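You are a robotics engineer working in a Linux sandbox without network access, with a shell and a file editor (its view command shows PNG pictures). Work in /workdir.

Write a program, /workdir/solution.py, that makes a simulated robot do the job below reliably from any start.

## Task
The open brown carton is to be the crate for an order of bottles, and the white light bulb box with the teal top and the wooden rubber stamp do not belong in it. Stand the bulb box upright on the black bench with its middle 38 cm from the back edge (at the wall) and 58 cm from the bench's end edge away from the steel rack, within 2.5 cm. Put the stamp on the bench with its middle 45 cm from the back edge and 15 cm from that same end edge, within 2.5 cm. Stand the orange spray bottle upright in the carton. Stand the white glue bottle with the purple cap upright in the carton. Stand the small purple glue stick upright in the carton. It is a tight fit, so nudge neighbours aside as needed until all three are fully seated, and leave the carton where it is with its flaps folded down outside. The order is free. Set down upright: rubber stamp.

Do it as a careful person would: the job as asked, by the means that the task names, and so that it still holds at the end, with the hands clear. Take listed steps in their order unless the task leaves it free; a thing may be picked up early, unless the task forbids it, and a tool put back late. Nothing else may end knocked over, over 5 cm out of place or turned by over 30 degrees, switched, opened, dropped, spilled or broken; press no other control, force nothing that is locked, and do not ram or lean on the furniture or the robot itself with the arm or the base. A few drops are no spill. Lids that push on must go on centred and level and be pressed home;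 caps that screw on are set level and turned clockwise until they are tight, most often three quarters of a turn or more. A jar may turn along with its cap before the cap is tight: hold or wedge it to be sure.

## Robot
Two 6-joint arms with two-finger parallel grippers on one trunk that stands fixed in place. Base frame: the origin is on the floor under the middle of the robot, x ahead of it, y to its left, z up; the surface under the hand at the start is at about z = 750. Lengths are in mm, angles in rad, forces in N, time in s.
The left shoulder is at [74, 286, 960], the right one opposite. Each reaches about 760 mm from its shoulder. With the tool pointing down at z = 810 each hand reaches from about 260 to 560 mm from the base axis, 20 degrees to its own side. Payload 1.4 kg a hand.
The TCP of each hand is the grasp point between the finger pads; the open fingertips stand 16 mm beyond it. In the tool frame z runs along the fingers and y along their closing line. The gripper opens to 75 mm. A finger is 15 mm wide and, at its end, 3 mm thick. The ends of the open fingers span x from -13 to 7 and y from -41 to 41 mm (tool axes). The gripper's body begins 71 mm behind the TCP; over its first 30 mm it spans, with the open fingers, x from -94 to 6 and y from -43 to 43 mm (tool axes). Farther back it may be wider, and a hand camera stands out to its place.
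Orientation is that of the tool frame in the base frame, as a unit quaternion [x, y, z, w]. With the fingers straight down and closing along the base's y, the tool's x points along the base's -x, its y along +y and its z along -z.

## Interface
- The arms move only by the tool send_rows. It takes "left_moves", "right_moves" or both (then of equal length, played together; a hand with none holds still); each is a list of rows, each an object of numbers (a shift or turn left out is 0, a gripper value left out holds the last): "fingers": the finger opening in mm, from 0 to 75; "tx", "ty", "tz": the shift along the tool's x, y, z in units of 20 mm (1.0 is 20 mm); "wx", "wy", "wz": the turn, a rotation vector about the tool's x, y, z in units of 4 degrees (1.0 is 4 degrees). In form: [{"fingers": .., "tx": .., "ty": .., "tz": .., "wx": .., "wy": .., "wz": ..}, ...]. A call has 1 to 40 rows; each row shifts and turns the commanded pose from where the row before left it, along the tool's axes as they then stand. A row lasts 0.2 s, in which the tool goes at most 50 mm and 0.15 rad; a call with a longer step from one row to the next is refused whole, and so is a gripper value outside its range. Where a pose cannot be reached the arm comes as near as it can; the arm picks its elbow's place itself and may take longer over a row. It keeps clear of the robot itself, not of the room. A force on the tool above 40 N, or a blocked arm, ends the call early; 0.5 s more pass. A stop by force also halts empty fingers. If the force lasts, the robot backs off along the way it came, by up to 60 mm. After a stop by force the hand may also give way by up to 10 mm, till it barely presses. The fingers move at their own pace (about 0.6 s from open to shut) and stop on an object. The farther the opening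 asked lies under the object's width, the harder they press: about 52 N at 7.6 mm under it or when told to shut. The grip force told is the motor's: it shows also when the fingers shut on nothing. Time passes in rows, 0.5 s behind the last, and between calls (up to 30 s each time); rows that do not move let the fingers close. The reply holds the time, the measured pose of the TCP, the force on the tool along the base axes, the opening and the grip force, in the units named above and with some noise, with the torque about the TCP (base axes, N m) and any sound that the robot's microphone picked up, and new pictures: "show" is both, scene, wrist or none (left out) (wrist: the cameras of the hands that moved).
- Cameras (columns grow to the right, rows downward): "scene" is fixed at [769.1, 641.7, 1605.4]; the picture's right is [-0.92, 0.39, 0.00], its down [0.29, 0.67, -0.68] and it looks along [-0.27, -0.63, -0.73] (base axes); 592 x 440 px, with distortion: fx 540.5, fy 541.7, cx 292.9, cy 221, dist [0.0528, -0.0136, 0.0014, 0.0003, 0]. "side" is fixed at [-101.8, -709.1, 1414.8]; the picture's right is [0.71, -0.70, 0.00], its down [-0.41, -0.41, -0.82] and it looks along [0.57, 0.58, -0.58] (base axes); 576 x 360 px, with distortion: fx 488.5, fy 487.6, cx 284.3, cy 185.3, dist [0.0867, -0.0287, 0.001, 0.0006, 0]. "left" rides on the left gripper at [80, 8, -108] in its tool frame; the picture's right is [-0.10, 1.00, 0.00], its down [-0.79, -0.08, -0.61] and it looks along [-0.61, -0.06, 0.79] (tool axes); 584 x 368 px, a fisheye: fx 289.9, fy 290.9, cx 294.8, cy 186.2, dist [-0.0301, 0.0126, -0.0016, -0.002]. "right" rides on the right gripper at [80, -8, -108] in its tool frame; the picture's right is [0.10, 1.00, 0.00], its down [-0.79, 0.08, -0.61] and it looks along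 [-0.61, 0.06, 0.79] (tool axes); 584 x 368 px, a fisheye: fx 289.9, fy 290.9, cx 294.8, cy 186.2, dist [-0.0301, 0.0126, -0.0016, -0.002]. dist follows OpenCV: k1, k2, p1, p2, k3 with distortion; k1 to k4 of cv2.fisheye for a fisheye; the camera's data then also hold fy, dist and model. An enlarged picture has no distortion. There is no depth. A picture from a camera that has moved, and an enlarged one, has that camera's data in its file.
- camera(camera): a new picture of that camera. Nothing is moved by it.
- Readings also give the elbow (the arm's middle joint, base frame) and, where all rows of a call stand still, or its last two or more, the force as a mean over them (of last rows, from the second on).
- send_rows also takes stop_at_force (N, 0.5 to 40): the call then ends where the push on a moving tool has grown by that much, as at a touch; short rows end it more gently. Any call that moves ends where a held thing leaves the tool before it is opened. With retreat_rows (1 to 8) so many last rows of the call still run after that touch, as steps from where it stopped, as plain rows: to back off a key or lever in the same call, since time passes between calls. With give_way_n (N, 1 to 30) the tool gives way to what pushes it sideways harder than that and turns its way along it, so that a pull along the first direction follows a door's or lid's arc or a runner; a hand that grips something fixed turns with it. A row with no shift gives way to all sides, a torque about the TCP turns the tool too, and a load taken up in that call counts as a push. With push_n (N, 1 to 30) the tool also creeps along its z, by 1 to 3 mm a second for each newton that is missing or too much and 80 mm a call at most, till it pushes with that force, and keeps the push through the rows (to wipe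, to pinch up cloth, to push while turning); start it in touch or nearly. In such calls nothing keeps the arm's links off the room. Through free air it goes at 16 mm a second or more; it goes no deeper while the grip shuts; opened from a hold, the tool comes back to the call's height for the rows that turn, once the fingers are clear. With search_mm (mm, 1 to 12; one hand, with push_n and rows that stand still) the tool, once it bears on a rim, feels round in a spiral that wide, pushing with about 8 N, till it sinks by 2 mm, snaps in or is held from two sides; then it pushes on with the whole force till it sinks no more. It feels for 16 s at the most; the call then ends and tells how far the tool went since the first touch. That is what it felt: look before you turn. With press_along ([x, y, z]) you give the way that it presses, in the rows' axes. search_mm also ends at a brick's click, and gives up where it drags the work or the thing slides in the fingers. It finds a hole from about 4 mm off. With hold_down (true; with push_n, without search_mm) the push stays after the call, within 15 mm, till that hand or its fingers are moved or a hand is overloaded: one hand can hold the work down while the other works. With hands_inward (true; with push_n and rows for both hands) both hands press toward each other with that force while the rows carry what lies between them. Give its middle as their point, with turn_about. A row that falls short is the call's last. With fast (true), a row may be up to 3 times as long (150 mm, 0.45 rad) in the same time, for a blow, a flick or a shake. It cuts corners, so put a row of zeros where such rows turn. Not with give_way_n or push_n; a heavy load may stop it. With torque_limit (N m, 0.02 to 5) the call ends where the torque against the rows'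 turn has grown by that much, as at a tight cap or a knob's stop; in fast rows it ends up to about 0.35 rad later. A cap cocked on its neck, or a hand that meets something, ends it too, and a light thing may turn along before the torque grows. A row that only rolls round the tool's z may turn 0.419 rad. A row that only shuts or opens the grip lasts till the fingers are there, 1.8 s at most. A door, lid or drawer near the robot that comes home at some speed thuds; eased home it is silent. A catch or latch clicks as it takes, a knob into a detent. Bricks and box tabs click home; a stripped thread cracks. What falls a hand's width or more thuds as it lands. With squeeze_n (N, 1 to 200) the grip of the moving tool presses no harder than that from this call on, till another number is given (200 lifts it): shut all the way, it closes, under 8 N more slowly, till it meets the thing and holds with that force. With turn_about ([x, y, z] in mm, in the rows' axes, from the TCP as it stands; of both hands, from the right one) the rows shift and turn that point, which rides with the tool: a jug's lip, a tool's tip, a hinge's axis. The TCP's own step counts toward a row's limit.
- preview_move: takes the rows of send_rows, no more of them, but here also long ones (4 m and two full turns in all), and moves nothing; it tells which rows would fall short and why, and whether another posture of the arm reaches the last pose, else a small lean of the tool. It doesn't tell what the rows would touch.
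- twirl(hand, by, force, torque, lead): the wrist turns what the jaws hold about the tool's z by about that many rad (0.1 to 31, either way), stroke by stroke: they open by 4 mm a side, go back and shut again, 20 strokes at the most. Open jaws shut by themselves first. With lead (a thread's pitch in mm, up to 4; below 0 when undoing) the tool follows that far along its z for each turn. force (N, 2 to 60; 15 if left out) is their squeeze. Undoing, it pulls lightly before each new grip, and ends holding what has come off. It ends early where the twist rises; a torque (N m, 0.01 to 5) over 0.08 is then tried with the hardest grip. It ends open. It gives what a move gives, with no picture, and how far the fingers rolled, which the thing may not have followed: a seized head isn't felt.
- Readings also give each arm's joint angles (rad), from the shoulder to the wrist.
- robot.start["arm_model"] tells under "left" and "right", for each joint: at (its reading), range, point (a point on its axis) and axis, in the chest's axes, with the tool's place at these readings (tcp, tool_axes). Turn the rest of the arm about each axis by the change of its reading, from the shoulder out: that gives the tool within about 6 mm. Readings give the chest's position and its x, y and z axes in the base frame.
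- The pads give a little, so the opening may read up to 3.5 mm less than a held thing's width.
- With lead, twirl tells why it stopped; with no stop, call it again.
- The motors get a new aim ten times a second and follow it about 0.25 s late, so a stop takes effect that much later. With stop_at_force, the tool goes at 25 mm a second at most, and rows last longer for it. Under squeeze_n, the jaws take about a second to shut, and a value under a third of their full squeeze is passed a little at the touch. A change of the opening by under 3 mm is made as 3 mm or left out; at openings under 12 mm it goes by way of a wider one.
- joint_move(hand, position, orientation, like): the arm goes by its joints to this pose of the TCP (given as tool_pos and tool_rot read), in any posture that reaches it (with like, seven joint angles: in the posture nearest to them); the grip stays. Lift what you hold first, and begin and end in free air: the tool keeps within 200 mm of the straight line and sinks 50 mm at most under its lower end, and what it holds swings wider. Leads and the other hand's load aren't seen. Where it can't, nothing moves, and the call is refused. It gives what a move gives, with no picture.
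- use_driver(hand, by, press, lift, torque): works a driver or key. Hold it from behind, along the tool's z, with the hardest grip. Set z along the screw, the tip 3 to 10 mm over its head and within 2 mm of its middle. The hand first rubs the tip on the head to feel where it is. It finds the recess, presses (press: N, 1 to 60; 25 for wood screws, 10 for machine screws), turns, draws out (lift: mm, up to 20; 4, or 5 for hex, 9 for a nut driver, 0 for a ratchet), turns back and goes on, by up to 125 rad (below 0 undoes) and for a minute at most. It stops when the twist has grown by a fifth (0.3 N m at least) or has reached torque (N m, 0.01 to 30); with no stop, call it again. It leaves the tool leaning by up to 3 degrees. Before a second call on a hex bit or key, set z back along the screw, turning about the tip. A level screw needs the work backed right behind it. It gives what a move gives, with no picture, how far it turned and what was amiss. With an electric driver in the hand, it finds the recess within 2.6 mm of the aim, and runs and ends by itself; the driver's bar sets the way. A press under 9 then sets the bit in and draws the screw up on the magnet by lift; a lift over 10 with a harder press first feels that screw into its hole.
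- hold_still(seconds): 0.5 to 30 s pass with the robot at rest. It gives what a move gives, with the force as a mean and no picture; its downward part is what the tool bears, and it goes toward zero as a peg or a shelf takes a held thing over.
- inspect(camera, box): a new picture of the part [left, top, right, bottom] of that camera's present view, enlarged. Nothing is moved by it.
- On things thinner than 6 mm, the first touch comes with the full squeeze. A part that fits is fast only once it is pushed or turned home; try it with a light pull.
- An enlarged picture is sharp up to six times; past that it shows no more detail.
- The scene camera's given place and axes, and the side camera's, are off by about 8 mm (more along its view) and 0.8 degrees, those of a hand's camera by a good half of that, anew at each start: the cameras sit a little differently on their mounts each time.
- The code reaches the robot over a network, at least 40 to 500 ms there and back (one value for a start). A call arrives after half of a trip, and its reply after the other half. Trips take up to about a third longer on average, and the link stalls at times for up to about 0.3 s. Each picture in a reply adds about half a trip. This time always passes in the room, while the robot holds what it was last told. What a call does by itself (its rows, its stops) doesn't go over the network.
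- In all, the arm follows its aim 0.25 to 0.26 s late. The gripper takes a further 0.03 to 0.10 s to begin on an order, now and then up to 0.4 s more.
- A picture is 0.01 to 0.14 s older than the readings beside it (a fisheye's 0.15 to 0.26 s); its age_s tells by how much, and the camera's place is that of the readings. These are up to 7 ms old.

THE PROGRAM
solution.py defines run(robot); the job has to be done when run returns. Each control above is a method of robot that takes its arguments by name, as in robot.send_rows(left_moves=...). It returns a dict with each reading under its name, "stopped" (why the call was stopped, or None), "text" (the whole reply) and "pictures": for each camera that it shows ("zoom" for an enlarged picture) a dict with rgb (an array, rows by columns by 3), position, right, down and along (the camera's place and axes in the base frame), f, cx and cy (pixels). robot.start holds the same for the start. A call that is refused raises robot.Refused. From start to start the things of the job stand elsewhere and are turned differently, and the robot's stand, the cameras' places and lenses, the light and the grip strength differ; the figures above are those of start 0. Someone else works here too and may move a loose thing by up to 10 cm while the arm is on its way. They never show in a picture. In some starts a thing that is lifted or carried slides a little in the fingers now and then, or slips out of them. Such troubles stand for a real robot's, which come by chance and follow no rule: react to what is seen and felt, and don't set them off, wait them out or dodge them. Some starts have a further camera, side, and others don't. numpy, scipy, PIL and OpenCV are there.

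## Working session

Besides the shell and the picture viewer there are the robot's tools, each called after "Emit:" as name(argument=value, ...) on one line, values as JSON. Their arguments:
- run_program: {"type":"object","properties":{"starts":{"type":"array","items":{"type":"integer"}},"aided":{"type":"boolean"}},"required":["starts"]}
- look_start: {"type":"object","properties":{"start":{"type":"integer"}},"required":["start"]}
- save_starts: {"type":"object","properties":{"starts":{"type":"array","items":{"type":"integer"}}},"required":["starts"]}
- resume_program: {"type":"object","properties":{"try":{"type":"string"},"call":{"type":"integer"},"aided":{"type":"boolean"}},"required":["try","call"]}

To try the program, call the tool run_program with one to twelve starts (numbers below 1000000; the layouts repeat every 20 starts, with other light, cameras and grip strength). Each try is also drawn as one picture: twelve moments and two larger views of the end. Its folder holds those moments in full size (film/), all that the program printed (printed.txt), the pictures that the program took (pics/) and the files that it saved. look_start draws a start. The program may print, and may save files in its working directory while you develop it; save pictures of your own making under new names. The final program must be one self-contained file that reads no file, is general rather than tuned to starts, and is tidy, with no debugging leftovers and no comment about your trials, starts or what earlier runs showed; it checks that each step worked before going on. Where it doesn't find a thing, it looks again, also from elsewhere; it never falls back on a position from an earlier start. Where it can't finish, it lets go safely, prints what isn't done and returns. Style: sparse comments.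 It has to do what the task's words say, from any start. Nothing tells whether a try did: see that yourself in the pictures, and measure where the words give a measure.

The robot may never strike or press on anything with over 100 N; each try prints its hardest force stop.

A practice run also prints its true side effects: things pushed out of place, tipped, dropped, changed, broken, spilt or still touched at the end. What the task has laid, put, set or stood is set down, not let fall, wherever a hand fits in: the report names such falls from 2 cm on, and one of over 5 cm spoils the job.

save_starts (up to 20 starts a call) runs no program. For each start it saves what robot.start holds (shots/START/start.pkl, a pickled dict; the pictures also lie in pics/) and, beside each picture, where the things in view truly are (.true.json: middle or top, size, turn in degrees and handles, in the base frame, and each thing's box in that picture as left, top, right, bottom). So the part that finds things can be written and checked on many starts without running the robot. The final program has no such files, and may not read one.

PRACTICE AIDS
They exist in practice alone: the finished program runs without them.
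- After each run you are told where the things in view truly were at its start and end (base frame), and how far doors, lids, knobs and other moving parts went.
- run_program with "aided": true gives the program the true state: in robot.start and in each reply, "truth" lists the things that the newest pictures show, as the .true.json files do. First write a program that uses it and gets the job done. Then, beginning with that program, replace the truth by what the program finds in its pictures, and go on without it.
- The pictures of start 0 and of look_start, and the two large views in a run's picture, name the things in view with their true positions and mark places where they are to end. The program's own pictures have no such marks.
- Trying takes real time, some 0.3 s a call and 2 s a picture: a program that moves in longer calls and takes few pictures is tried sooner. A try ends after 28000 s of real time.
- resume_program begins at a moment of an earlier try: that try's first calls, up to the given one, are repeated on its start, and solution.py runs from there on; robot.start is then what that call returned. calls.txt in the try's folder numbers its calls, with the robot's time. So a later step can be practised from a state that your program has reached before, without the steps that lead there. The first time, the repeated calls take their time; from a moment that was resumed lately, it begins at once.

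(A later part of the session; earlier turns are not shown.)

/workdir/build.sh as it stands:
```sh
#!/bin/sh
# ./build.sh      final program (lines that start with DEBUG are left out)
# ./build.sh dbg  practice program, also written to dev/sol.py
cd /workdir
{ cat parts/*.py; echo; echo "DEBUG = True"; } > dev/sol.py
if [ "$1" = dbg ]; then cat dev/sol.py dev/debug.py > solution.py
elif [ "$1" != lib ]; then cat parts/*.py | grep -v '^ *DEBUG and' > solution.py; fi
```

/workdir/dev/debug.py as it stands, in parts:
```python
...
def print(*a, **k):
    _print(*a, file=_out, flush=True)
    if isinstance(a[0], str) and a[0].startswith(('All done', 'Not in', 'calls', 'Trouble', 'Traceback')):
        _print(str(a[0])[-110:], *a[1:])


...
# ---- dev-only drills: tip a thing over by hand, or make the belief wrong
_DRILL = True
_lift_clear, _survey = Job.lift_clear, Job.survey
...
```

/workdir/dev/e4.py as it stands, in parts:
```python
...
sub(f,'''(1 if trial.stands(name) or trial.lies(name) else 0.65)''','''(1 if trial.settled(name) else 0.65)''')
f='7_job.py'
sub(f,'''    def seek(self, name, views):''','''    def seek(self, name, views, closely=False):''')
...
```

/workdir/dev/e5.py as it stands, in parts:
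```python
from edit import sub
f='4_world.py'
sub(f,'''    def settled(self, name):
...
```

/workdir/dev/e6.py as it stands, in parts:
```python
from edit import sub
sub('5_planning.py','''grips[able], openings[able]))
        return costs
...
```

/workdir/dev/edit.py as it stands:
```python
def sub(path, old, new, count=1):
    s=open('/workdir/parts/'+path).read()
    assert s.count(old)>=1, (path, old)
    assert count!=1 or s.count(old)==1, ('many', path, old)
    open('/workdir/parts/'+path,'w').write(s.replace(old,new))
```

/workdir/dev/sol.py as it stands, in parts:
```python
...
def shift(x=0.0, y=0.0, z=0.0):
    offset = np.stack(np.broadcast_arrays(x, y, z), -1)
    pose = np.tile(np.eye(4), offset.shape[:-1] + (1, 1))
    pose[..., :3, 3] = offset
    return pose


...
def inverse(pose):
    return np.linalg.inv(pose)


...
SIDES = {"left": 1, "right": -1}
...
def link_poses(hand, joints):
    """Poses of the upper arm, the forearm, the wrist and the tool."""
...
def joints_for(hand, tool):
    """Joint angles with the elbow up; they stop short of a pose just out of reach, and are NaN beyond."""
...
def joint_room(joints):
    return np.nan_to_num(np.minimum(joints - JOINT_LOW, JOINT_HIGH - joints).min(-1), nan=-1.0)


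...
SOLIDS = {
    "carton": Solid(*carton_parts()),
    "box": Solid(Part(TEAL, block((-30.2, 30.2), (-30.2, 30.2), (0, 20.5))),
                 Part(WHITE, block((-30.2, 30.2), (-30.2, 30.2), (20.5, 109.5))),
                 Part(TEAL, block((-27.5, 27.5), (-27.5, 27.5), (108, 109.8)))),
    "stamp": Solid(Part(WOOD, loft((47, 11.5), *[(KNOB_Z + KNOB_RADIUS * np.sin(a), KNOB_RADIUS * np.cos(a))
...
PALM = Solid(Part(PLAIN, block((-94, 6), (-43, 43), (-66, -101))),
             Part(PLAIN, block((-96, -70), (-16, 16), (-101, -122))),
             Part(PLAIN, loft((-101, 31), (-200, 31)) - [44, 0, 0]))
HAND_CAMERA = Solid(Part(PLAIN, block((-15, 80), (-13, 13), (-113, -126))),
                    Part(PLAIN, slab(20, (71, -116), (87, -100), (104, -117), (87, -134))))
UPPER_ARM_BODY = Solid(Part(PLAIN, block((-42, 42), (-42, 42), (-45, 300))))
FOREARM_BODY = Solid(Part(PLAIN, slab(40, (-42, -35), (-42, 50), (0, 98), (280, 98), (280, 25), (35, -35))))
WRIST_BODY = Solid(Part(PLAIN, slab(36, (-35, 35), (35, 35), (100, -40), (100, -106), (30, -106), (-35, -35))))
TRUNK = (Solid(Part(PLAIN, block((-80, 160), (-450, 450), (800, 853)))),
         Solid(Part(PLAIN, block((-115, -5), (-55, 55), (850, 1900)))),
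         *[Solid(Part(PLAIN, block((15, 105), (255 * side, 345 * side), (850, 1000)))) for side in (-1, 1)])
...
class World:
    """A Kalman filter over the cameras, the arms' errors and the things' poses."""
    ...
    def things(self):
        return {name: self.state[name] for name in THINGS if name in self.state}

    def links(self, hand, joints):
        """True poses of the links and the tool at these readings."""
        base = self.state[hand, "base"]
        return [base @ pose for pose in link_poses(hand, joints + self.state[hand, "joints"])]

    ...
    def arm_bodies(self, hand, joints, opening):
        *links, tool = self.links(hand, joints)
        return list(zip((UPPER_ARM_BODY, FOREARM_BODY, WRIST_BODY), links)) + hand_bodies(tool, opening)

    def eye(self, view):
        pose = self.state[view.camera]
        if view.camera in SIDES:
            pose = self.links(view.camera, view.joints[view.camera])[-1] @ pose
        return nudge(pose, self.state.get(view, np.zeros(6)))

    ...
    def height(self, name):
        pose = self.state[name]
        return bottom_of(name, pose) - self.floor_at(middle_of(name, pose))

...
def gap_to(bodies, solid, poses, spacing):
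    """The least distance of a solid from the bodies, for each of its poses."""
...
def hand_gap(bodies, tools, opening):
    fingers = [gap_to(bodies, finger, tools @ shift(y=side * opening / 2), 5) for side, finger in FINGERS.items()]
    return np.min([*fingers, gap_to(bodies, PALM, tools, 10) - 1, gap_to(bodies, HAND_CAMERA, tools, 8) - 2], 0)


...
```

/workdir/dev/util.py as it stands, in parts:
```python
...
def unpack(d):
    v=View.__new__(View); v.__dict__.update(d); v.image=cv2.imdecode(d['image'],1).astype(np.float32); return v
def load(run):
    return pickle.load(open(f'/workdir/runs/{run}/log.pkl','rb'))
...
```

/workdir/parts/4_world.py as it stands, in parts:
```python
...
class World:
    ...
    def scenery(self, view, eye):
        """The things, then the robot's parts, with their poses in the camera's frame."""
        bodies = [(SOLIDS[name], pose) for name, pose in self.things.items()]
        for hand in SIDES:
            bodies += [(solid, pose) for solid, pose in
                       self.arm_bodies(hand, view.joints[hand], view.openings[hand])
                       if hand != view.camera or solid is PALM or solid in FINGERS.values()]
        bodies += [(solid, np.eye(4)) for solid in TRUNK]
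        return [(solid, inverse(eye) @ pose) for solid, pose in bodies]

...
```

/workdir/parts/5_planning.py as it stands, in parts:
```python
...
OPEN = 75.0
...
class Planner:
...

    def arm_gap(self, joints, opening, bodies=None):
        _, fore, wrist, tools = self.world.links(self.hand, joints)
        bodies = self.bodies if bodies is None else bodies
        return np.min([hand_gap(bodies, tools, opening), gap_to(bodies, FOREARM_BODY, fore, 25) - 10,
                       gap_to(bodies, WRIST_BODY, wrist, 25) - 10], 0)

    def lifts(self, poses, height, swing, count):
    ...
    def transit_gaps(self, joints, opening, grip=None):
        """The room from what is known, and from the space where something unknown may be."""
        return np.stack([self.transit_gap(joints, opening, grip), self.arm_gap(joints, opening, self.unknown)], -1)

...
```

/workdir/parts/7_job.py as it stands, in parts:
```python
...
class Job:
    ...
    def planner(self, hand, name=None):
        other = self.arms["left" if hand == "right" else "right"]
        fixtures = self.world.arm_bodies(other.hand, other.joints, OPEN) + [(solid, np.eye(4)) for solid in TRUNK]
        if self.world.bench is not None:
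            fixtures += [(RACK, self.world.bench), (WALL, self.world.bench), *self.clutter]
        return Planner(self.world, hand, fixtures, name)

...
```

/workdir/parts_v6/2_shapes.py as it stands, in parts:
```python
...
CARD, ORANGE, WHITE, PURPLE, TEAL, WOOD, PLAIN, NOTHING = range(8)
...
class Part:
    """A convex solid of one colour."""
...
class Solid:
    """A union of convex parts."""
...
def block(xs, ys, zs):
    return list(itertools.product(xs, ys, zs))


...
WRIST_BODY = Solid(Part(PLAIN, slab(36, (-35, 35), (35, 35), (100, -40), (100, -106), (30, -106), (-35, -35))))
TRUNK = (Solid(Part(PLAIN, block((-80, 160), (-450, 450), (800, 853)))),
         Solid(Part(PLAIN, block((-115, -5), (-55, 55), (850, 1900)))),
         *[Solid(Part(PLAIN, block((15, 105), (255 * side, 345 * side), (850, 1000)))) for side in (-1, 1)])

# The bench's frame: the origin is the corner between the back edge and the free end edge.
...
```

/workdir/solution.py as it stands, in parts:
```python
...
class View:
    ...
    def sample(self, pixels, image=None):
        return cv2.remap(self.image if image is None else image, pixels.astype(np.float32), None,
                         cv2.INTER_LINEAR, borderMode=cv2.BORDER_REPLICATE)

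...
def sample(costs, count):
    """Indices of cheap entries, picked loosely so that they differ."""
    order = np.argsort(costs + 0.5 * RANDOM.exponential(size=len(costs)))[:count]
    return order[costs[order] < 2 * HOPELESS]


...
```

```bash
cd /workdir && export OMP_NUM_THREADS=1 OPENBLAS_NUM_THREADS=1 && cat > dev/t_balk.py <<'E'
from util import *
M=pickle.load(open('/workdir/runs/032_start330017/moves.pkl','rb'))
L=load('032_start330017')
e=[e for e in L if e['n']==63][0]
w=World(e['after'],e['cov'],e['bench']) if False else World(e['after'])
v=unpack(e['views'][0])
J=v.joints
print(J)
print('glue',w.state['glue'][:3].round(2))
tool=w.links('left',J['left'])[-1]
print(tool.round(2))
raw=link_poses('left',J['left'])
print('raw tool',raw[-1].round(2))
print('wrist',raw[2][:3,3],'fore',raw[1][:3,3])
for nm,bodies in (('trunk',[(s,np.eye(4)) for s in TRUNK]),('other',w.arm_bodies('right',J['right'],75)),('own upper',[(UPPER_ARM_BODY,raw[0])])):
    for d in (0,10,20,30,38):
        t=raw[-1]@shift(z=d); j=joints_for('left',t); _,f,wr,t=link_poses('left',j)
        print(nm,d,'hand',hand_gap(bodies,t,44).round(1),'fore',gap_to(bodies,FOREARM_BODY,f,25).round(1),'wrist',gap_to(bodies,WRIST_BODY,wr,25).round(1), 'cam',gap_to(bodies,HAND_CAMERA,t,8).round(1),'palm',gap_to(bodies,PALM,t,8).round(1))
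E
cd dev && python t_balk.py
```

```text
{'left': array([ 0.85,  0.17,  2.55, -0.17,  1.02, -0.27]), 'right': array([-0.7 , -0.71,  2.  ,  1.37,  0.88, -1.79])}
glue [[  -0.98    0.03   -0.18  237.  ]
 [  -0.18    0.01    0.98 -138.64]
 [   0.03    1.     -0.    770.74]]
[[ -0.32   0.94  -0.1  215.07]
 [  0.72   0.18  -0.67  30.73]
 [ -0.61  -0.29  -0.74 801.81]
 [  0.     0.     0.     1.  ]]
raw tool [[ -0.31   0.95  -0.07 206.57]
 [  0.69   0.17  -0.7   18.25]
 [ -0.65  -0.27  -0.71 814.15]
 [  0.     0.     0.     1.  ]]
wrist [ 205.21  136.03 1021.69] fore [ 102.18  252.37 1220.37]
trunk 0 hand 1.9 fore 40.0 wrist 40.0 cam 3.9 palm 14.5
trunk 10 hand 1.2 fore 40.0 wrist 40.0 cam 3.2 palm 8.4
trunk 20 hand 0.4 fore 40.0 wrist 40.0 cam 2.4 palm 7.4
trunk 30 hand -0.3 fore 40.0 wrist 40.0 cam 1.7 palm 6.7
trunk 38 hand -0.9 fore 40.0 wrist 40.0 cam 1.1 palm 6.1
other 0 hand 38.0 fore 40.0 wrist 40.0 cam 40.0 palm 40.0
other 10 hand 38.0 fore 40.0 wrist 40.0 cam 40.0 palm 40.0
other 20 hand 38.0 fore 40.0 wrist 40.0 cam 40.0 palm 40.0
other 30 hand 38.0 fore 40.0 wrist 40.0 cam 40.0 palm 40.0
other 38 hand 38.0 fore 40.0 wrist 40.0 cam 40.0 palm 40.0
own upper 0 hand 38.0 fore -20.2 wrist 40.0 cam 40.0 palm 40.0
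own upper 10 hand 38.0 fore -21.6 wrist 40.0 cam 40.0 palm 40.0
own upper 20 hand 38.0 fore -22.2 wrist 40.0 cam 40.0 palm 40.0
own upper 30 hand 38.0 fore -23.9 wrist 40.0 cam 40.0 palm 40.0
own upper 38 hand 38.0 fore -25.0 wrist 40.0 cam 40.0 palm 40.0
```

View /workdir/runs/032_start330017/look063.jpg

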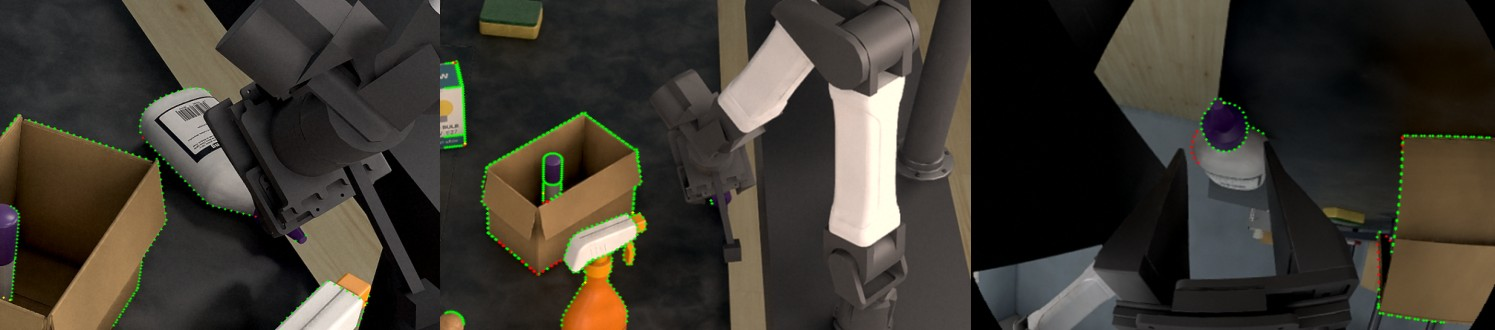

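```bash
cd /workdir && export OMP_NUM_THREADS=1 OPENBLAS_NUM_THREADS=1 && cat > dev/t_balk2.py <<'E'
from util import *
B=[(s,np.eye(4)) for s in TRUNK]
out=[]
for f in sorted(glob.glob('/workdir/runs/0[23]*_start*/moves.pkl')):
    try: M=pickle.load(open(f,'rb'))
    except Exception as e: continue
    gs=[]
    for h in SIDES:
        J=[np.linspace(m['start'],m['command'],8) for m in M if m['hand']==h]
        E=np.array([m['command'] for m in M if m['hand']==h])
        if not len(E): continue
        g=hand_gap(B,link_poses(h,E)[-1],60)
        gs.append(g.min())
    out.append((round(min(gs),1),f.split('/')[-2]))
out.sort(); print(len(out)); print(out[:25])
E
cd dev && python t_balk2.py; cd ..; grep -l "robot's body" runs/*/log.txt runs/*/printed.txt 2>/dev/null; grep -l "out of reach" runs/*/printed.txt | wc -l;  grep -l "out of reach" runs/*/printed.txt
```

```text
15
[(np.float64(-7.0), '032_start330017'), (np.float64(13.6), '032_start330030'), (np.float64(13.8), '028_start845570'), (np.float64(18.4), '031_start934573'), (np.float64(18.8), '027_start934573'), (np.float64(30.4), '024_start20461'), (np.float64(31.3), '028_start722216'), (np.float64(38.0), '025_start934573'), (np.float64(38.0), '026_start934573'), (np.float64(38.0), '028_start503003'), (np.float64(38.0), '028_start611109'), (np.float64(38.0), '030_start407531'), (np.float64(38.0), '032_start330004'), (np.float64(38.0), '032_start330012'), (np.float64(38.0), '032_start330021')]
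runs/032_start330017/log.txt
runs/032_start330021/log.txt
runs/004_start13/printed.txt
10
runs/002_start1/printed.txt
runs/004_start13/printed.txt
runs/012_start62/printed.txt
runs/012_start63/printed.txt
runs/012_start79/printed.txt
runs/013_start79/printed.txt
runs/014_start79/printed.txt
runs/015_start104/printed.txt
runs/032_start330017/printed.txt
runs/032_start330021/printed.txt
```

```bash
cd /workdir && export OMP_NUM_THREADS=1 OPENBLAS_NUM_THREADS=1 && grep -n "TRUNK" parts/*.py && cd dev && python - <<'E'
from edit import sub
sub('2_shapes.py','''TRUNK = (Solid(Part(PLAIN, block((-80, 160), (-450, 450), (800, 853)))),
         Solid(Part(PLAIN, block((-115, -5), (-55, 55), (850, 1900)))),
         *[Solid(Part(PLAIN, block((15, 105), (255 * side, 345 * side), (850, 1000)))) for side in (-1, 1)])
''','''TRUNK = [(Solid(Part(PLAIN, corners)), np.eye(4)) for corners in (
    block((-80, 160), (-450, 450), (800, 853)), block((-115, -5), (-55, 55), (850, 1900)),
    *[block((15, 105), (255 * side, 345 * side), (850, 1000)) for side in (-1, 1)])]
''')
sub('4_world.py','''        bodies += [(solid, np.eye(4)) for solid in TRUNK]
        return [(solid, inverse(eye) @ pose) for solid, pose in bodies]''','''        return [(solid, inverse(eye) @ pose) for solid, pose in bodies + TRUNK]''')
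sub('7_job.py','''other.joints, OPEN) + [(solid, np.eye(4)) for solid in TRUNK]''','''other.joints, OPEN) + TRUNK''')
sub('5_planning.py','''    def arm_gap(self, joints, opening, bodies=None):
        _, fore, wrist, tools = self.world.links(self.hand, joints)
        bodies = self.bodies if bodies is None else bodies
        return np.min([hand_gap(bodies, tools, opening), gap_to(bodies, FOREARM_BODY, fore, 25) - 10,
                       gap_to(bodies, WRIST_BODY, wrist, 25) - 10], 0)
''','''    def gap_from(self, bodies, joints, opening):
        _, fore, wrist, tools = self.world.links(self.hand, joints)
        return np.min([hand_gap(bodies, tools, opening), gap_to(bodies, FOREARM_BODY, fore, 25) - 10,
                       gap_to(bodies, WRIST_BODY, wrist, 25) - 10], 0)

    def arm_gap(self, joints, opening):
        """The room around the arm. The robot guards its trunk by the readings, so these need room too."""
        as_read = hand_gap(TRUNK, link_poses(self.hand, joints)[-1], opening) - 6
        return np.minimum(self.gap_from(self.bodies, joints, opening), as_read)
''')
sub('5_planning.py','''self.arm_gap(joints, opening, self.unknown)], -1)''','''self.gap_from(self.unknown, joints, opening)], -1)''')
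E
cd .. && ./build.sh dbg && grep -n "arm_gap(" parts/*.py dev/debug.py | cut -c1-170; awk 'length>120' parts/*.py | grep -v DEBUG
```

```text
parts/2_shapes.py:180:TRUNK = (Solid(Part(PLAIN, block((-80, 160), (-450, 450), (800, 853)))),
parts/4_world.py:141:        bodies += [(solid, np.eye(4)) for solid in TRUNK]
parts/7_job.py:137:        fixtures = self.world.arm_bodies(other.hand, other.joints, OPEN) + [(solid, np.eye(4)) for solid in TRUNK]
parts/5_planning.py:148:    def arm_gap(self, joints, opening):
parts/5_planning.py:183:        gaps, own_gaps = self.arm_gap(joints, opening), hand_gap(own, tools, opening)
parts/5_planning.py:195:        gaps, own_gaps = self.arm_gap(joints, width), gap_to(self.things, solid, shift(z=10) @ poses, 6)
parts/5_planning.py:215:        costs[able] += tightness(self.arm_gap(self.world.joints(self.hand, pose @ grips[able]), openings[able]))
parts/5_planning.py:230:        costs = costs[keep] + tightness(self.arm_gap(joints, opening_for(widths[grip], LEAVE_SPARE)))
parts/5_planning.py:264:        gap = self.arm_gap(joints, opening)
parts/5_planning.py:280:        return min(self.arm_gap(joints, width).min(), own_gaps.min())
parts/7_job.py:177:        if planner.arm_gap(arm.joints[None], arm.opening)[0] < TRANSIT_GAP - 4:
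```

```bash
cd /workdir && sed -n 270,312p runs/032_start330012/log.txt | cut -c1-200; sed -n 350,358p runs/032_start330012/calls.txt
```

```text
   held 0.9
   #57 call 322 t=624 carton@[430. -50.] 45.0 off [-1.8  0.6] | glue [-0.1  0.9 -0.1] y-1 l0.1/1
   down [1.6 1.2 0.5] 0.4 0.2
   look ['scene', 'side', 'right'] {'carton': 0.84, 'box': 0.95, 'stamp': 0.83, 'stick': 0.95, 'glue': 0.89, 'spray': 0.83}
   #58 call 328 t=633 carton@[430. -50.] 45.0 off [-1.9  0.6] | glue [ 0.1  0.3 -0.5] y-0 l0.1/0
   look ['scene', 'side', 'left', 'right'] {'carton': 0.84, 'box': 0.92, 'stamp': 0.96, 'stick': 0.82, 'glue': 0.9, 'spray': 0.89}
   #59 call 333 t=643 carton@[430. -50.] 45.0 off [-1.7  0.2] | box [ 1.4 -0.  -0.3] y-1 l0.4/0 | stamp [ 0.2  1.  -1.3] y-0 l0.1/0 | stick [ 0.7  0.7 -0.3] y0 l0.2/0 | glue [ 0.2  0.5 -0.4] y-0 l0.1/
PLAN spray right  1.2 2.0 tilt 45 [  0.   0. 209.] [454. -24. 753.] 0
   look ['scene', 'side', 'right'] {'carton': 0.7, 'box': 0.9, 'stamp': 0.88, 'glue': 0.65, 'spray': 0.79}
   #60 call 339 t=660 carton@[430. -50.] 45.0 off [-1.9  0.7] | spray [0.  1.  0.7] y0 l0.3/0
   glide miss [ 0.2 -0.3  0.6] bias [ 0.02 -0.26  0.77 -0.51 -0.01 -0.46]
   look ['scene', 'side', 'right'] {'carton': 0.71, 'box': 0.9, 'stamp': 0.88, 'glue': 0.65, 'spray': 0.79}
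   #61 call 343 t=664 carton@[430. -50.] 45.0 off [-1.9  0.8] | spray [-0.   0.9  0.7] y0 l0.3/0
   glide miss [ 1.  -1.  -0.4] bias [-0.1  -0.66  1.36 -1.14 -0.14 -0.42]
   look ['scene', 'side', 'right'] {'carton': 0.74, 'box': 0.89, 'stamp': 0.9, 'glue': 0.66, 'spray': 0.82}
   #62 call 347 t=668 carton@[430. -50.] 45.0 off [-1.9  0.8] | spray [-0.   0.7  0.7] y0 l0.3/0
   shut 23.8
   look ['scene', 'side', 'right'] {'carton': 0.73, 'box': 0.9, 'stamp': 0.88, 'stick': 0.94, 'glue': 0.66}
   held 0.84
   #63 call 353 t=679 carton@[430. -50.] 45.0 off [-1.8  0.9] | spray [0.9 0.7 0.5] y0 l0.5/1
   STOP stopped in row 39 (right hand): the arm was blocked; the commanded pose is now the measured one [] 23.8
Trouble: stopped in row 39 (right hand): the arm was blocked; the commanded pose is now the measured one.
   look ['scene', 'side', 'right'] {'carton': 0.73, 'box': 0.92, 'stamp': 0.94, 'stick': 0.94, 'glue': 0.67}
   held 0.86
   #64 call 357 t=690 carton@[430. -50.] 45.0 off [-1.9  0.9] | spray [ 1.2  0.9 -0.6] y-0 l19.2/19
   look ['scene', 'side', 'right'] {'carton': 0.75, 'box': 0.93, 'stick': 0.84, 'glue': 0.81}
   held 0.9
   #65 call 362 t=704 carton@[430. -50.] 45.0 off [-1.9  0.9] | spray [ 0.4 -1.2 -2. ] y-0 l1.7/2
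   glide miss [-0.1 -2.6 -0.3] bias [-0.17 -0.75  1.78 -0.64 -0.2  -0.53]
   look ['scene', 'side', 'right'] {'carton': 0.74, 'box': 0.95, 'stick': 0.84, 'glue': 0.81}
   held 0.91
   #66 call 366 t=709 carton@[430. -50.] 45.0 off [-1.8  0.8] | spray [ 0.5 -0.7 -1.8] y0 l0.2/0
   glide miss [-0.2 -1.  -1.4] bias [-0.22 -0.38  1.35 -0.26 -0.2  -0.64]
   look ['scene', 'side', 'right'] {'carton': 0.77, 'box': 0.96, 'stamp': 0.93, 'glue': 0.81}
   held 0.9
   #67 call 370 t=716 carton@[430. -50.] 45.0 off [-1.9  0.8] | spray [ 1.2  1.8 -0.3] y0 l0.3/0
   glide miss [-0.4 -0.3 -2.1] bias [-0.29 -0.26  1.48 -0.32 -0.26 -0.46]
   look ['scene', 'side', 'right'] {'carton': 0.84, 'box': 0.94, 'stamp': 0.84, 'glue': 0.85}
   held 0.88
   #68 call 374 t=722 carton@[430. -50.] 45.0 off [-1.8  0.7] | spray [ 1.   0.6 -1.4] y0 l0.1/0
   look ['scene', 'side', 'right'] {'carton': 0.83, 'box': 0.95, 'stamp': 0.87, 'glue': 0.85}
   held 0.87
   #69 call 379 t=728 carton@[430. -50.] 45.0 off [-1.8  0.6] | spray [-0.1  0.1 -2.4] y0 l0.3/0
350 679.1 s send_rows
351 679.4 s inspect
352 679.9 s inspect
353 680.3 s camera
354 690.3 s send_rows
355 690.6 s inspect
356 691.1 s inspect
357 691.5 s camera
358 698.9 s send_rows
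```

View /workdir/runs/032_start330012/look064.jpg

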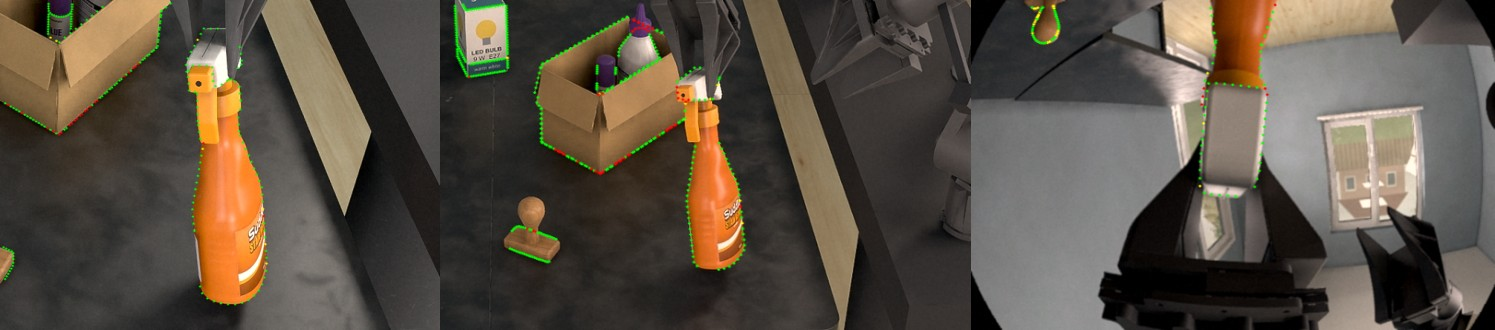

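```bash
cd /workdir && export OMP_NUM_THREADS=1 OPENBLAS_NUM_THREADS=1 && grep -l "blocked" runs/*/printed.txt; cd dev && cat > t_blk.py <<'E'
from util import *
L=load('032_start330012')
for n in (63,64,65):
    e=[e for e in L if e['n']==n][0]; v=unpack(e['views'][0]); J=v.joints
    w=World(e['after'])
    print(n,J['right'],J['left'], link_poses('right',J['right'])[-1][:3,3], joint_room(J['right']))
    _,f,wr,t=w.links('right',J['right'])
    for nm,b in (('trunk',TRUNK),('other',w.arm_bodies('left',J['left'],75)),('things',[(SOLIDS[k],p) for k,p in w.things.items() if k!='spray'])):
        print('  ',nm,hand_gap(b,t,25),gap_to(b,FOREARM_BODY,f,25),gap_to(b,WRIST_BODY,wr,25),gap_to(b,SOLIDS['spray'],w.state['spray'],6))
E
python t_blk.py; tail -5 ../runs/032_start330012/printed.txt
```

```text
runs/010_start46/printed.txt
runs/015_start104/printed.txt
runs/017_start20461/printed.txt
runs/032_start330012/printed.txt
63 [ 1.1   0.87  0.57  0.87  1.42 -0.14] [-0.72 -0.7   2.    1.38  0.87 -1.81] [ 318.16  245.79 1025.67] 0.17399999999999993
   trunk 38.0 40.0 40.0 40.0
   other 38.0 40.0 40.0 40.0
   things 38.0 40.0 40.0 40.0
64 [0.95 0.52 1.47 0.1  1.28 0.12] [-0.72 -0.7   2.    1.38  0.87 -1.81] [354.04 200.67 990.37] 0.952
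   trunk 38.0 40.0 40.0 40.0
   other 38.0 40.0 40.0 40.0
   things 38.0 40.0 40.0 15.599998474121094
65 [0.74 0.56 0.71 1.22 2.09 0.59] [-0.72 -0.7   2.    1.38  0.87 -1.81] [ 461.14  -18.42 1108.77] 0.31199999999999994
   trunk 38.0 40.0 40.0 40.0
   other 38.0 40.0 40.0 40.0
   things 38.0 40.0 40.0 15.400001525878906
Trouble: drill: dropped.
Trouble: the glue bottle has moved.
Trouble: stopped in row 39 (right hand): the arm was blocked; the commanded pose is now the measured one.
All done.
calls 396 pics 242 t 772 cpu 94
```

```bash
cd /workdir/dev && export OMP_NUM_THREADS=1 OPENBLAS_NUM_THREADS=1 && cat > t_blk2.py <<'E'
from util import *
L=load('032_start330012')
M=pickle.load(open('/workdir/runs/032_start330012/moves.pkl','rb'))
for m in M:
    if 346<=m['call']<=362: print(m['call'],m['hand'],'start',m['start'],'aim',m['aim'],'J',m['joints'],'d',round(m['distance']))
e=[e for e in L if e['n']==64][0]; w=World(e['after']); print(w.height('spray'), w.state['spray'][:3,3])
E
python t_blk2.py; grep -B3 -A3 "blocked" ../runs/010_start46/printed.txt ../runs/015_start104/printed.txt ../runs/017_start20461/printed.txt | cut -c1-200; ls ../runs/032_start330012/ | grep -v look; ls ../runs/032_start330012/film
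```

```text
350 right start [ 1.1   0.78  0.94  0.59  1.42 -0.14] aim [ 1.1   0.87  0.59  0.88  1.42 -0.14] J [ 1.1   0.87  0.57  0.87  1.42 -0.14] d 168
358 right start [0.95 0.52 1.47 0.1  1.28 0.12] aim [0.79 0.4  0.99 0.67 1.75 0.26] J [0.79 0.42 0.99 0.66 1.76 0.26] d 290
359 right start [0.79 0.42 0.99 0.66 1.76 0.26] aim [0.74 0.52 0.74 1.21 2.09 0.59] J [0.74 0.56 0.71 1.22 2.09 0.59] d 208
132.81160871564316 [453.41 -24.73 887.01]
../runs/010_start46/printed.txt-  return np.hstack([flat * np.sin(angle) / angle, np.cos(angle)])
../runs/010_start46/printed.txt-
numpy/linalg/_linalg.py:2829: RuntimeWarning: overflow encountered in red
../runs/010_start46/printed.txt-  return sqrt(add.reduce(s, axis=axis, keepdims=keepdims))
../runs/010_start46/printed.txt:Trouble: stopped in row 18 (right hand): the arm was blocked; the commanded pose is now the measured one.
../runs/010_start46/printed.txt-All done.
../runs/010_start46/printed.txt-calls 495 pics 314 t 771 cpu 87
--
../runs/015_start104/printed.txt-Trouble: drill: dropped.
../runs/015_start104/printed.txt-Trouble: the glue bottle has moved.
../runs/015_start104/printed.txt:Trouble: stopped in row 39 (right hand): the arm was blocked; the commanded pose is now the measured one.
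../runs/015_start104/printed.txt:Trouble: stopped in row 10 (right hand): the arm was blocked; the commanded pose is now the measured one.
../runs/015_start104/printed.txt-Trouble: the hand was held up.
../runs/015_start104/printed.txt-Trouble: a pose was out of reach.
../runs/015_start104/printed.txt-All done.
--
../runs/017_start20461/printed.txt-Trouble: the rubber stamp has moved.
../runs/017_start20461/printed.txt-Trouble: the rubber stamp has moved.
../runs/017_start20461/printed.txt-Trouble: the rubber stamp has moved.
../runs/017_start20461/printed.txt:Trouble: stopped in row 10 (left hand): the arm was blocked (hand on something outside); the commanded pose is now the measured one.
../runs/017_start20461/printed.txt-Trouble: the hand was held up.
../runs/017_start20461/printed.txt-Trouble: stopped in row 8 (right hand): the held thing left the tool; the commanded pose is now the measured one.
../runs/017_start20461/printed.txt-Not in place: rubber stamp, glue stick, glue bottle, spray bottle.
calls.txt
film
film.png
log.pkl
log.txt
moves.pkl
pics
printed.txt
solution.py
00_0s.png
01_49s.png
02_88s.png
03_142s.png
04_197s.png
05_246s.png
06_343s.png
07_399s.png
08_542s.png
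09_643s.png
10_716s.png
11_772s.png
```

```bash
cd /workdir/dev && export OMP_NUM_THREADS=1 OPENBLAS_NUM_THREADS=1 && python - <<'E'
from util import *
L=load('032_start330012')
for n in (63,64):
    e=[e for e in L if e['n']==n][0]
    print(n,e['truth']['spray'])
E
cd ..; sed -i 's/^_DRILL = True/_DRILL = True/' dev/debug.py; head -c 300 solution.py
```

```text
63 {'name': 'small spray bottle', 'centre': [324.0, 246.0, 916.0], 'size': [99.0, 52.0, 225.0], 'yaw': -103.0, 'tilt': 1, 'foot_top_z': [803.0, 1029.0]}
64 {'name': 'small spray bottle', 'centre': [345.0, 227.0, 886.0], 'size': [99.0, 52.0, 225.0], 'yaw': -116.0, 'tilt': 19, 'foot_top_z': [763.0, 1010.0]}
"""Takes a bulb box and a stamp out of a carton and packs three bottles into it.

Outlines of simple solid models are fitted to the pictures. The same fit calibrates the
cameras and the arms, so that grips and paths can be planned against the models.
Lengths are in mm and angles in rad; poses are 4 
```

Emit:
run_program(starts=[330017,330021], aided=true)

```text
start 330017: the program ran to its end; ended at 795 s after 443 calls; force stops 0; side effects: none; picture: runs/033_start330017/film.png
truly, at the start (base frame, mm): light bulb box middle [402.0, 22.0, 808.0], turned -90.0 degrees; black bench top top [710.0, 40.0, 750.0], turned -90.0 degrees; rubber stamp middle [451.0, 71.0, 792.0], turned -90.0 degrees; small spray bottle middle [369.0, 286.0, 862.0], turned 31.0 degrees; glue bottle middle [256.0, -130.0, 837.0], turned -112.0 degrees; glue stick middle [552.0, -146.0, 798.0], turned -103.0 degrees; small spray bottle trigger middle [342.0, 270.0, 930.0], turned to -0.0 degrees (shut 0.0, open 20.0); order carton left flap middle [389.0, 91.0, 846.0], turned to 255.0 degrees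 (shut 0.0, open 125.0); order carton front flap middle [364.0, -16.0, 843.0], turned to 255.0 degrees (shut 0.0, open 125.0); order carton back flap middle [496.0, 116.0, 843.0], turned to 255.0 degrees (shut 0.0, open 125.0); order carton middle [430.0, 50.0, 810.0], turned -45.0 degrees; order carton right flap middle [471.0, 9.0, 846.0], turned to 255.0 degrees (shut 0.0, open 125.0); sponge middle [540.0, -415.0, 766.0]
truly, at the end (base frame, mm): light bulb box middle [618.0, -129.0, 805.0], turned -165.0 degrees; black bench top top [710.0, 40.0, 750.0], turned -90.0 degrees; rubber stamp middle [550.0, 301.0, 789.0], turned -15.0 degrees; small spray bottle middle [444.0, 78.0, 866.0], turned -1.0 degrees; glue bottle middle [398.0, 24.0, 841.0], turned -45.0 degrees; glue stick middle [449.0, 26.0, 802.0], turned 24.0 degrees; small spray bottle trigger middle [413.0, 79.0, 934.0], turned to -0.0 degrees (shut 0.0, open 20.0); order carton left flap middle [389.0, 91.0, 846.0], turned to 255.0 degrees (shut 0.0, open 125.0); order carton back flap middle [496.0, 116.0, 843.0], turned to 255.0 degrees (shut 0.0, open 125.0); order carton front flap middle [364.0, -16.0, 843.0], turned to 255.0 degrees (shut 0.0, open 125.0); sponge middle [540.0, -415.0, 766.0]; order carton middle [430.0, 50.0, 810.0], turned -45.0 degrees
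truly, parts that move: small spray bottle trigger turns from 0 (shut) to 20 (open) degrees: -0 at the start, -0 to -0 on the way, -0 at the end; order carton left flap turns from 0 (shut) to 125 (open) degrees: 255 at the start, 255 to 255 on the way, 255 at the end; order carton front flap turns from 0 (shut) to 125 (open) degrees: 255 at the start, 255 to 255 on the way, 255 at the end; order carton back flap turns from 0 (shut) to 125 (open) degrees: 255 at the start, 255 to 255 on the way, 255 at the end; order carton right flap turns from 0 (shut) to 125 (open) degrees: 255 at the start, 255 to 255 on the way, 255 at the end; tape dispenser hub spring slides from 0 (shut) to 3 (open) mm: 1.1 at the start, 1.1 to 1.1 on the way, 1.1 at the end; tape dispenser guard turns from 10 (shut) to 80 (open) degrees: 0 at the start, 0 to 0 on the way, 0 at the end
Trouble: drill: dropped.
Trouble: drill: dropped.
Trouble: the spray bottle has moved.
All done.
calls 443 pics 261 t 794 cpu 144

start 330021: the program ran to its end; ended at 797 s after 424 calls; force stops 0; side effects: light bulb box was let fall 3 cm into its place; picture: runs/033_start330021/film.png
truly, at the start (base frame, mm): light bulb box middle [402.0, 22.0, 808.0], turned -90.0 degrees; black bench top top [710.0, 40.0, 750.0], turned -90.0 degrees; rubber stamp middle [451.0, 71.0, 792.0], turned -90.0 degrees; small spray bottle middle [320.0, 239.0, 862.0], turned 166.0 degrees; order carton top [430.0, 50.0, 754.0], turned -45.0 degrees; glue bottle middle [376.0, -227.0, 837.0], turned -126.0 degrees; glue stick middle [478.0, -126.0, 798.0], turned -12.0 degrees; small spray bottle trigger middle [350.0, 232.0, 930.0], turned to -0.0 degrees (shut 0.0, open 20.0); order carton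 left flap middle [389.0, 91.0, 846.0], turned to 255.0 degrees (shut 0.0, open 125.0); order carton front flap middle [364.0, -16.0, 843.0], turned to 255.0 degrees (shut 0.0, open 125.0); order carton back flap middle [496.0, 116.0, 843.0], turned to 255.0 degrees (shut 0.0, open 125.0); order carton middle [430.0, 50.0, 810.0], turned -45.0 degrees; order carton right flap middle [471.0, 9.0, 846.0], turned to 255.0 degrees (shut 0.0, open 125.0); sponge middle [540.0, -415.0, 766.0]
truly, at the end (base frame, mm): light bulb box middle [622.0, -121.0, 805.0], turned -153.0 degrees; black bench top top [710.0, 40.0, 750.0], turned -90.0 degrees; rubber stamp middle [555.0, 300.0, 789.0], turned -46.0 degrees; small spray bottle middle [465.0, 74.0, 866.0], turned 180.0 degrees; glue bottle middle [393.0, 19.0, 841.0], turned -60.0 degrees; glue stick middle [441.0, 26.0, 802.0], turned 88.0 degrees; order carton left flap middle [389.0, 91.0, 846.0], turned to 255.0 degrees (shut 0.0, open 125.0); small spray bottle trigger middle [496.0, 74.0, 934.0], turned to -0.0 degrees (shut 0.0, open 20.0); order carton back flap middle [496.0, 116.0, 843.0], turned to 255.0 degrees (shut 0.0, open 125.0); order carton front flap middle [365.0, -16.0, 843.0], turned to 255.0 degrees (shut 0.0, open 125.0); sponge middle [540.0, -415.0, 766.0]; order carton middle [430.0, 50.0, 810.0], turned -45.0 degrees
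truly, parts that move: small spray bottle trigger turns from 0 (shut) to 20 (open) degrees: -0 at the start, -0 to -0 on the way, -0 at the end; order carton left flap turns from 0 (shut) to 125 (open) degrees: 255 at the start, 255 to 255 on the way, 255 at the end; order carton front flap turns from 0 (shut) to 125 (open) degrees: 255 at the start, 255 to 255 on the way, 255 at the end; order carton back flap turns from 0 (shut) to 125 (open) degrees: 255 at the start, 255 to 255 on the way, 255 at the end; order carton right flap turns from 0 (shut) to 125 (open) degrees: 255 at the start, 255 to 255 on the way, 255 at the end; tape dispenser hub spring slides from 0 (shut) to 3 (open) mm: 1.1 at the start, 1.1 to 1.1 on the way, 1.1 at the end; tape dispenser guard turns from 10 (shut) to 80 (open) degrees: 0 at the start, 0 to 0 on the way, 0 at the end
Trouble: drill: dropped.
Trouble: a pose was out of reach.
Trouble: the glue bottle has moved.
Trouble: the spray bottle has moved.
All done.
calls 424 pics 256 t 797 cpu 145
```

```bash
cd /workdir && sed -i 's/^_DRILL = True/_DRILL = False/' dev/debug.py && ./build.sh && grep -nE "DEBUG|log_move|crashed|pickle|open\(|truth" solution.py; awk 'length>120' solution.py | wc -l; wc -l solution.py; python -m pyflakes solution.py 2>&1 | head; python -c "import ast;ast.parse(open('solution.py').read())" && cp solution.py dev/final_v7.py && rm -rf parts_v7 && cp -r parts parts_v7; grep -n "#" solution.py | cut -c1-160; python -c "
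import random
random.seed(77)
print([(n,n%20) for n in [911598, 52112, 979434, 831610, 904419, 294224, 936260, 198707]])
print([(n,n%20) for n in random.sample(range(1000,999999),24)])"
```

```text
0
1993 solution.py
python3.13: No module named pyflakes
27:# ---------------------------------------------------------------- poses
96:# ---------------------------------------------------------------- arm kinematics
146:# ---------------------------------------------------------------- solid models
288:    period: int  # degrees of turn after which it looks the same
289:    sides: int = 180  # degrees from one side that it can lie on to the next
329:# The bench's frame: the origin is the corner between the back edge and the free end edge.
338:# ---------------------------------------------------------------- pictures
557:# ---------------------------------------------------------------- what is known of the bench
565:FOUND = 0.5  # the share of a thing's outline that shows it to be there
566:BLOOM = 1.0  # pixels by which a light background eats into the dark bench
979:# ---------------------------------------------------------------- planning
1195:        if not self.world.stands(self.name):  # it may lean on something that the fingers would catch as they shut
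1377:# ---------------------------------------------------------------- moving a soft arm
1494:# ---------------------------------------------------------------- the job
1497:POST = np.array([-0.7, -0.7, 2.0, 1.37, 0.87, -1.8])  # out of the way, the camera toward the bench
1522:    # ---- seeing
1619:    # ---- moving
1678:    # ---- getting to know the bench
1738:    # ---- choosing the next move
1802:    # ---- moving one thing
[(911598, 18), (52112, 12), (979434, 14), (831610, 10), (904419, 19), (294224, 4), (936260, 0), (198707, 7)]
[(838933, 13), (266005, 5), (342737, 17), (207899, 19), (253175, 15), (203511, 11), (863512, 12), (986307, 7), (121651, 11), (307524, 4), (500370, 10), (585995, 15), (642029, 9), (250362, 2), (153537, 17), (583893, 13), (662285, 5), (694235, 15), (525937, 17), (3544, 4), (893462, 2), (294538, 18), (30728, 8), (877006, 6)]
```

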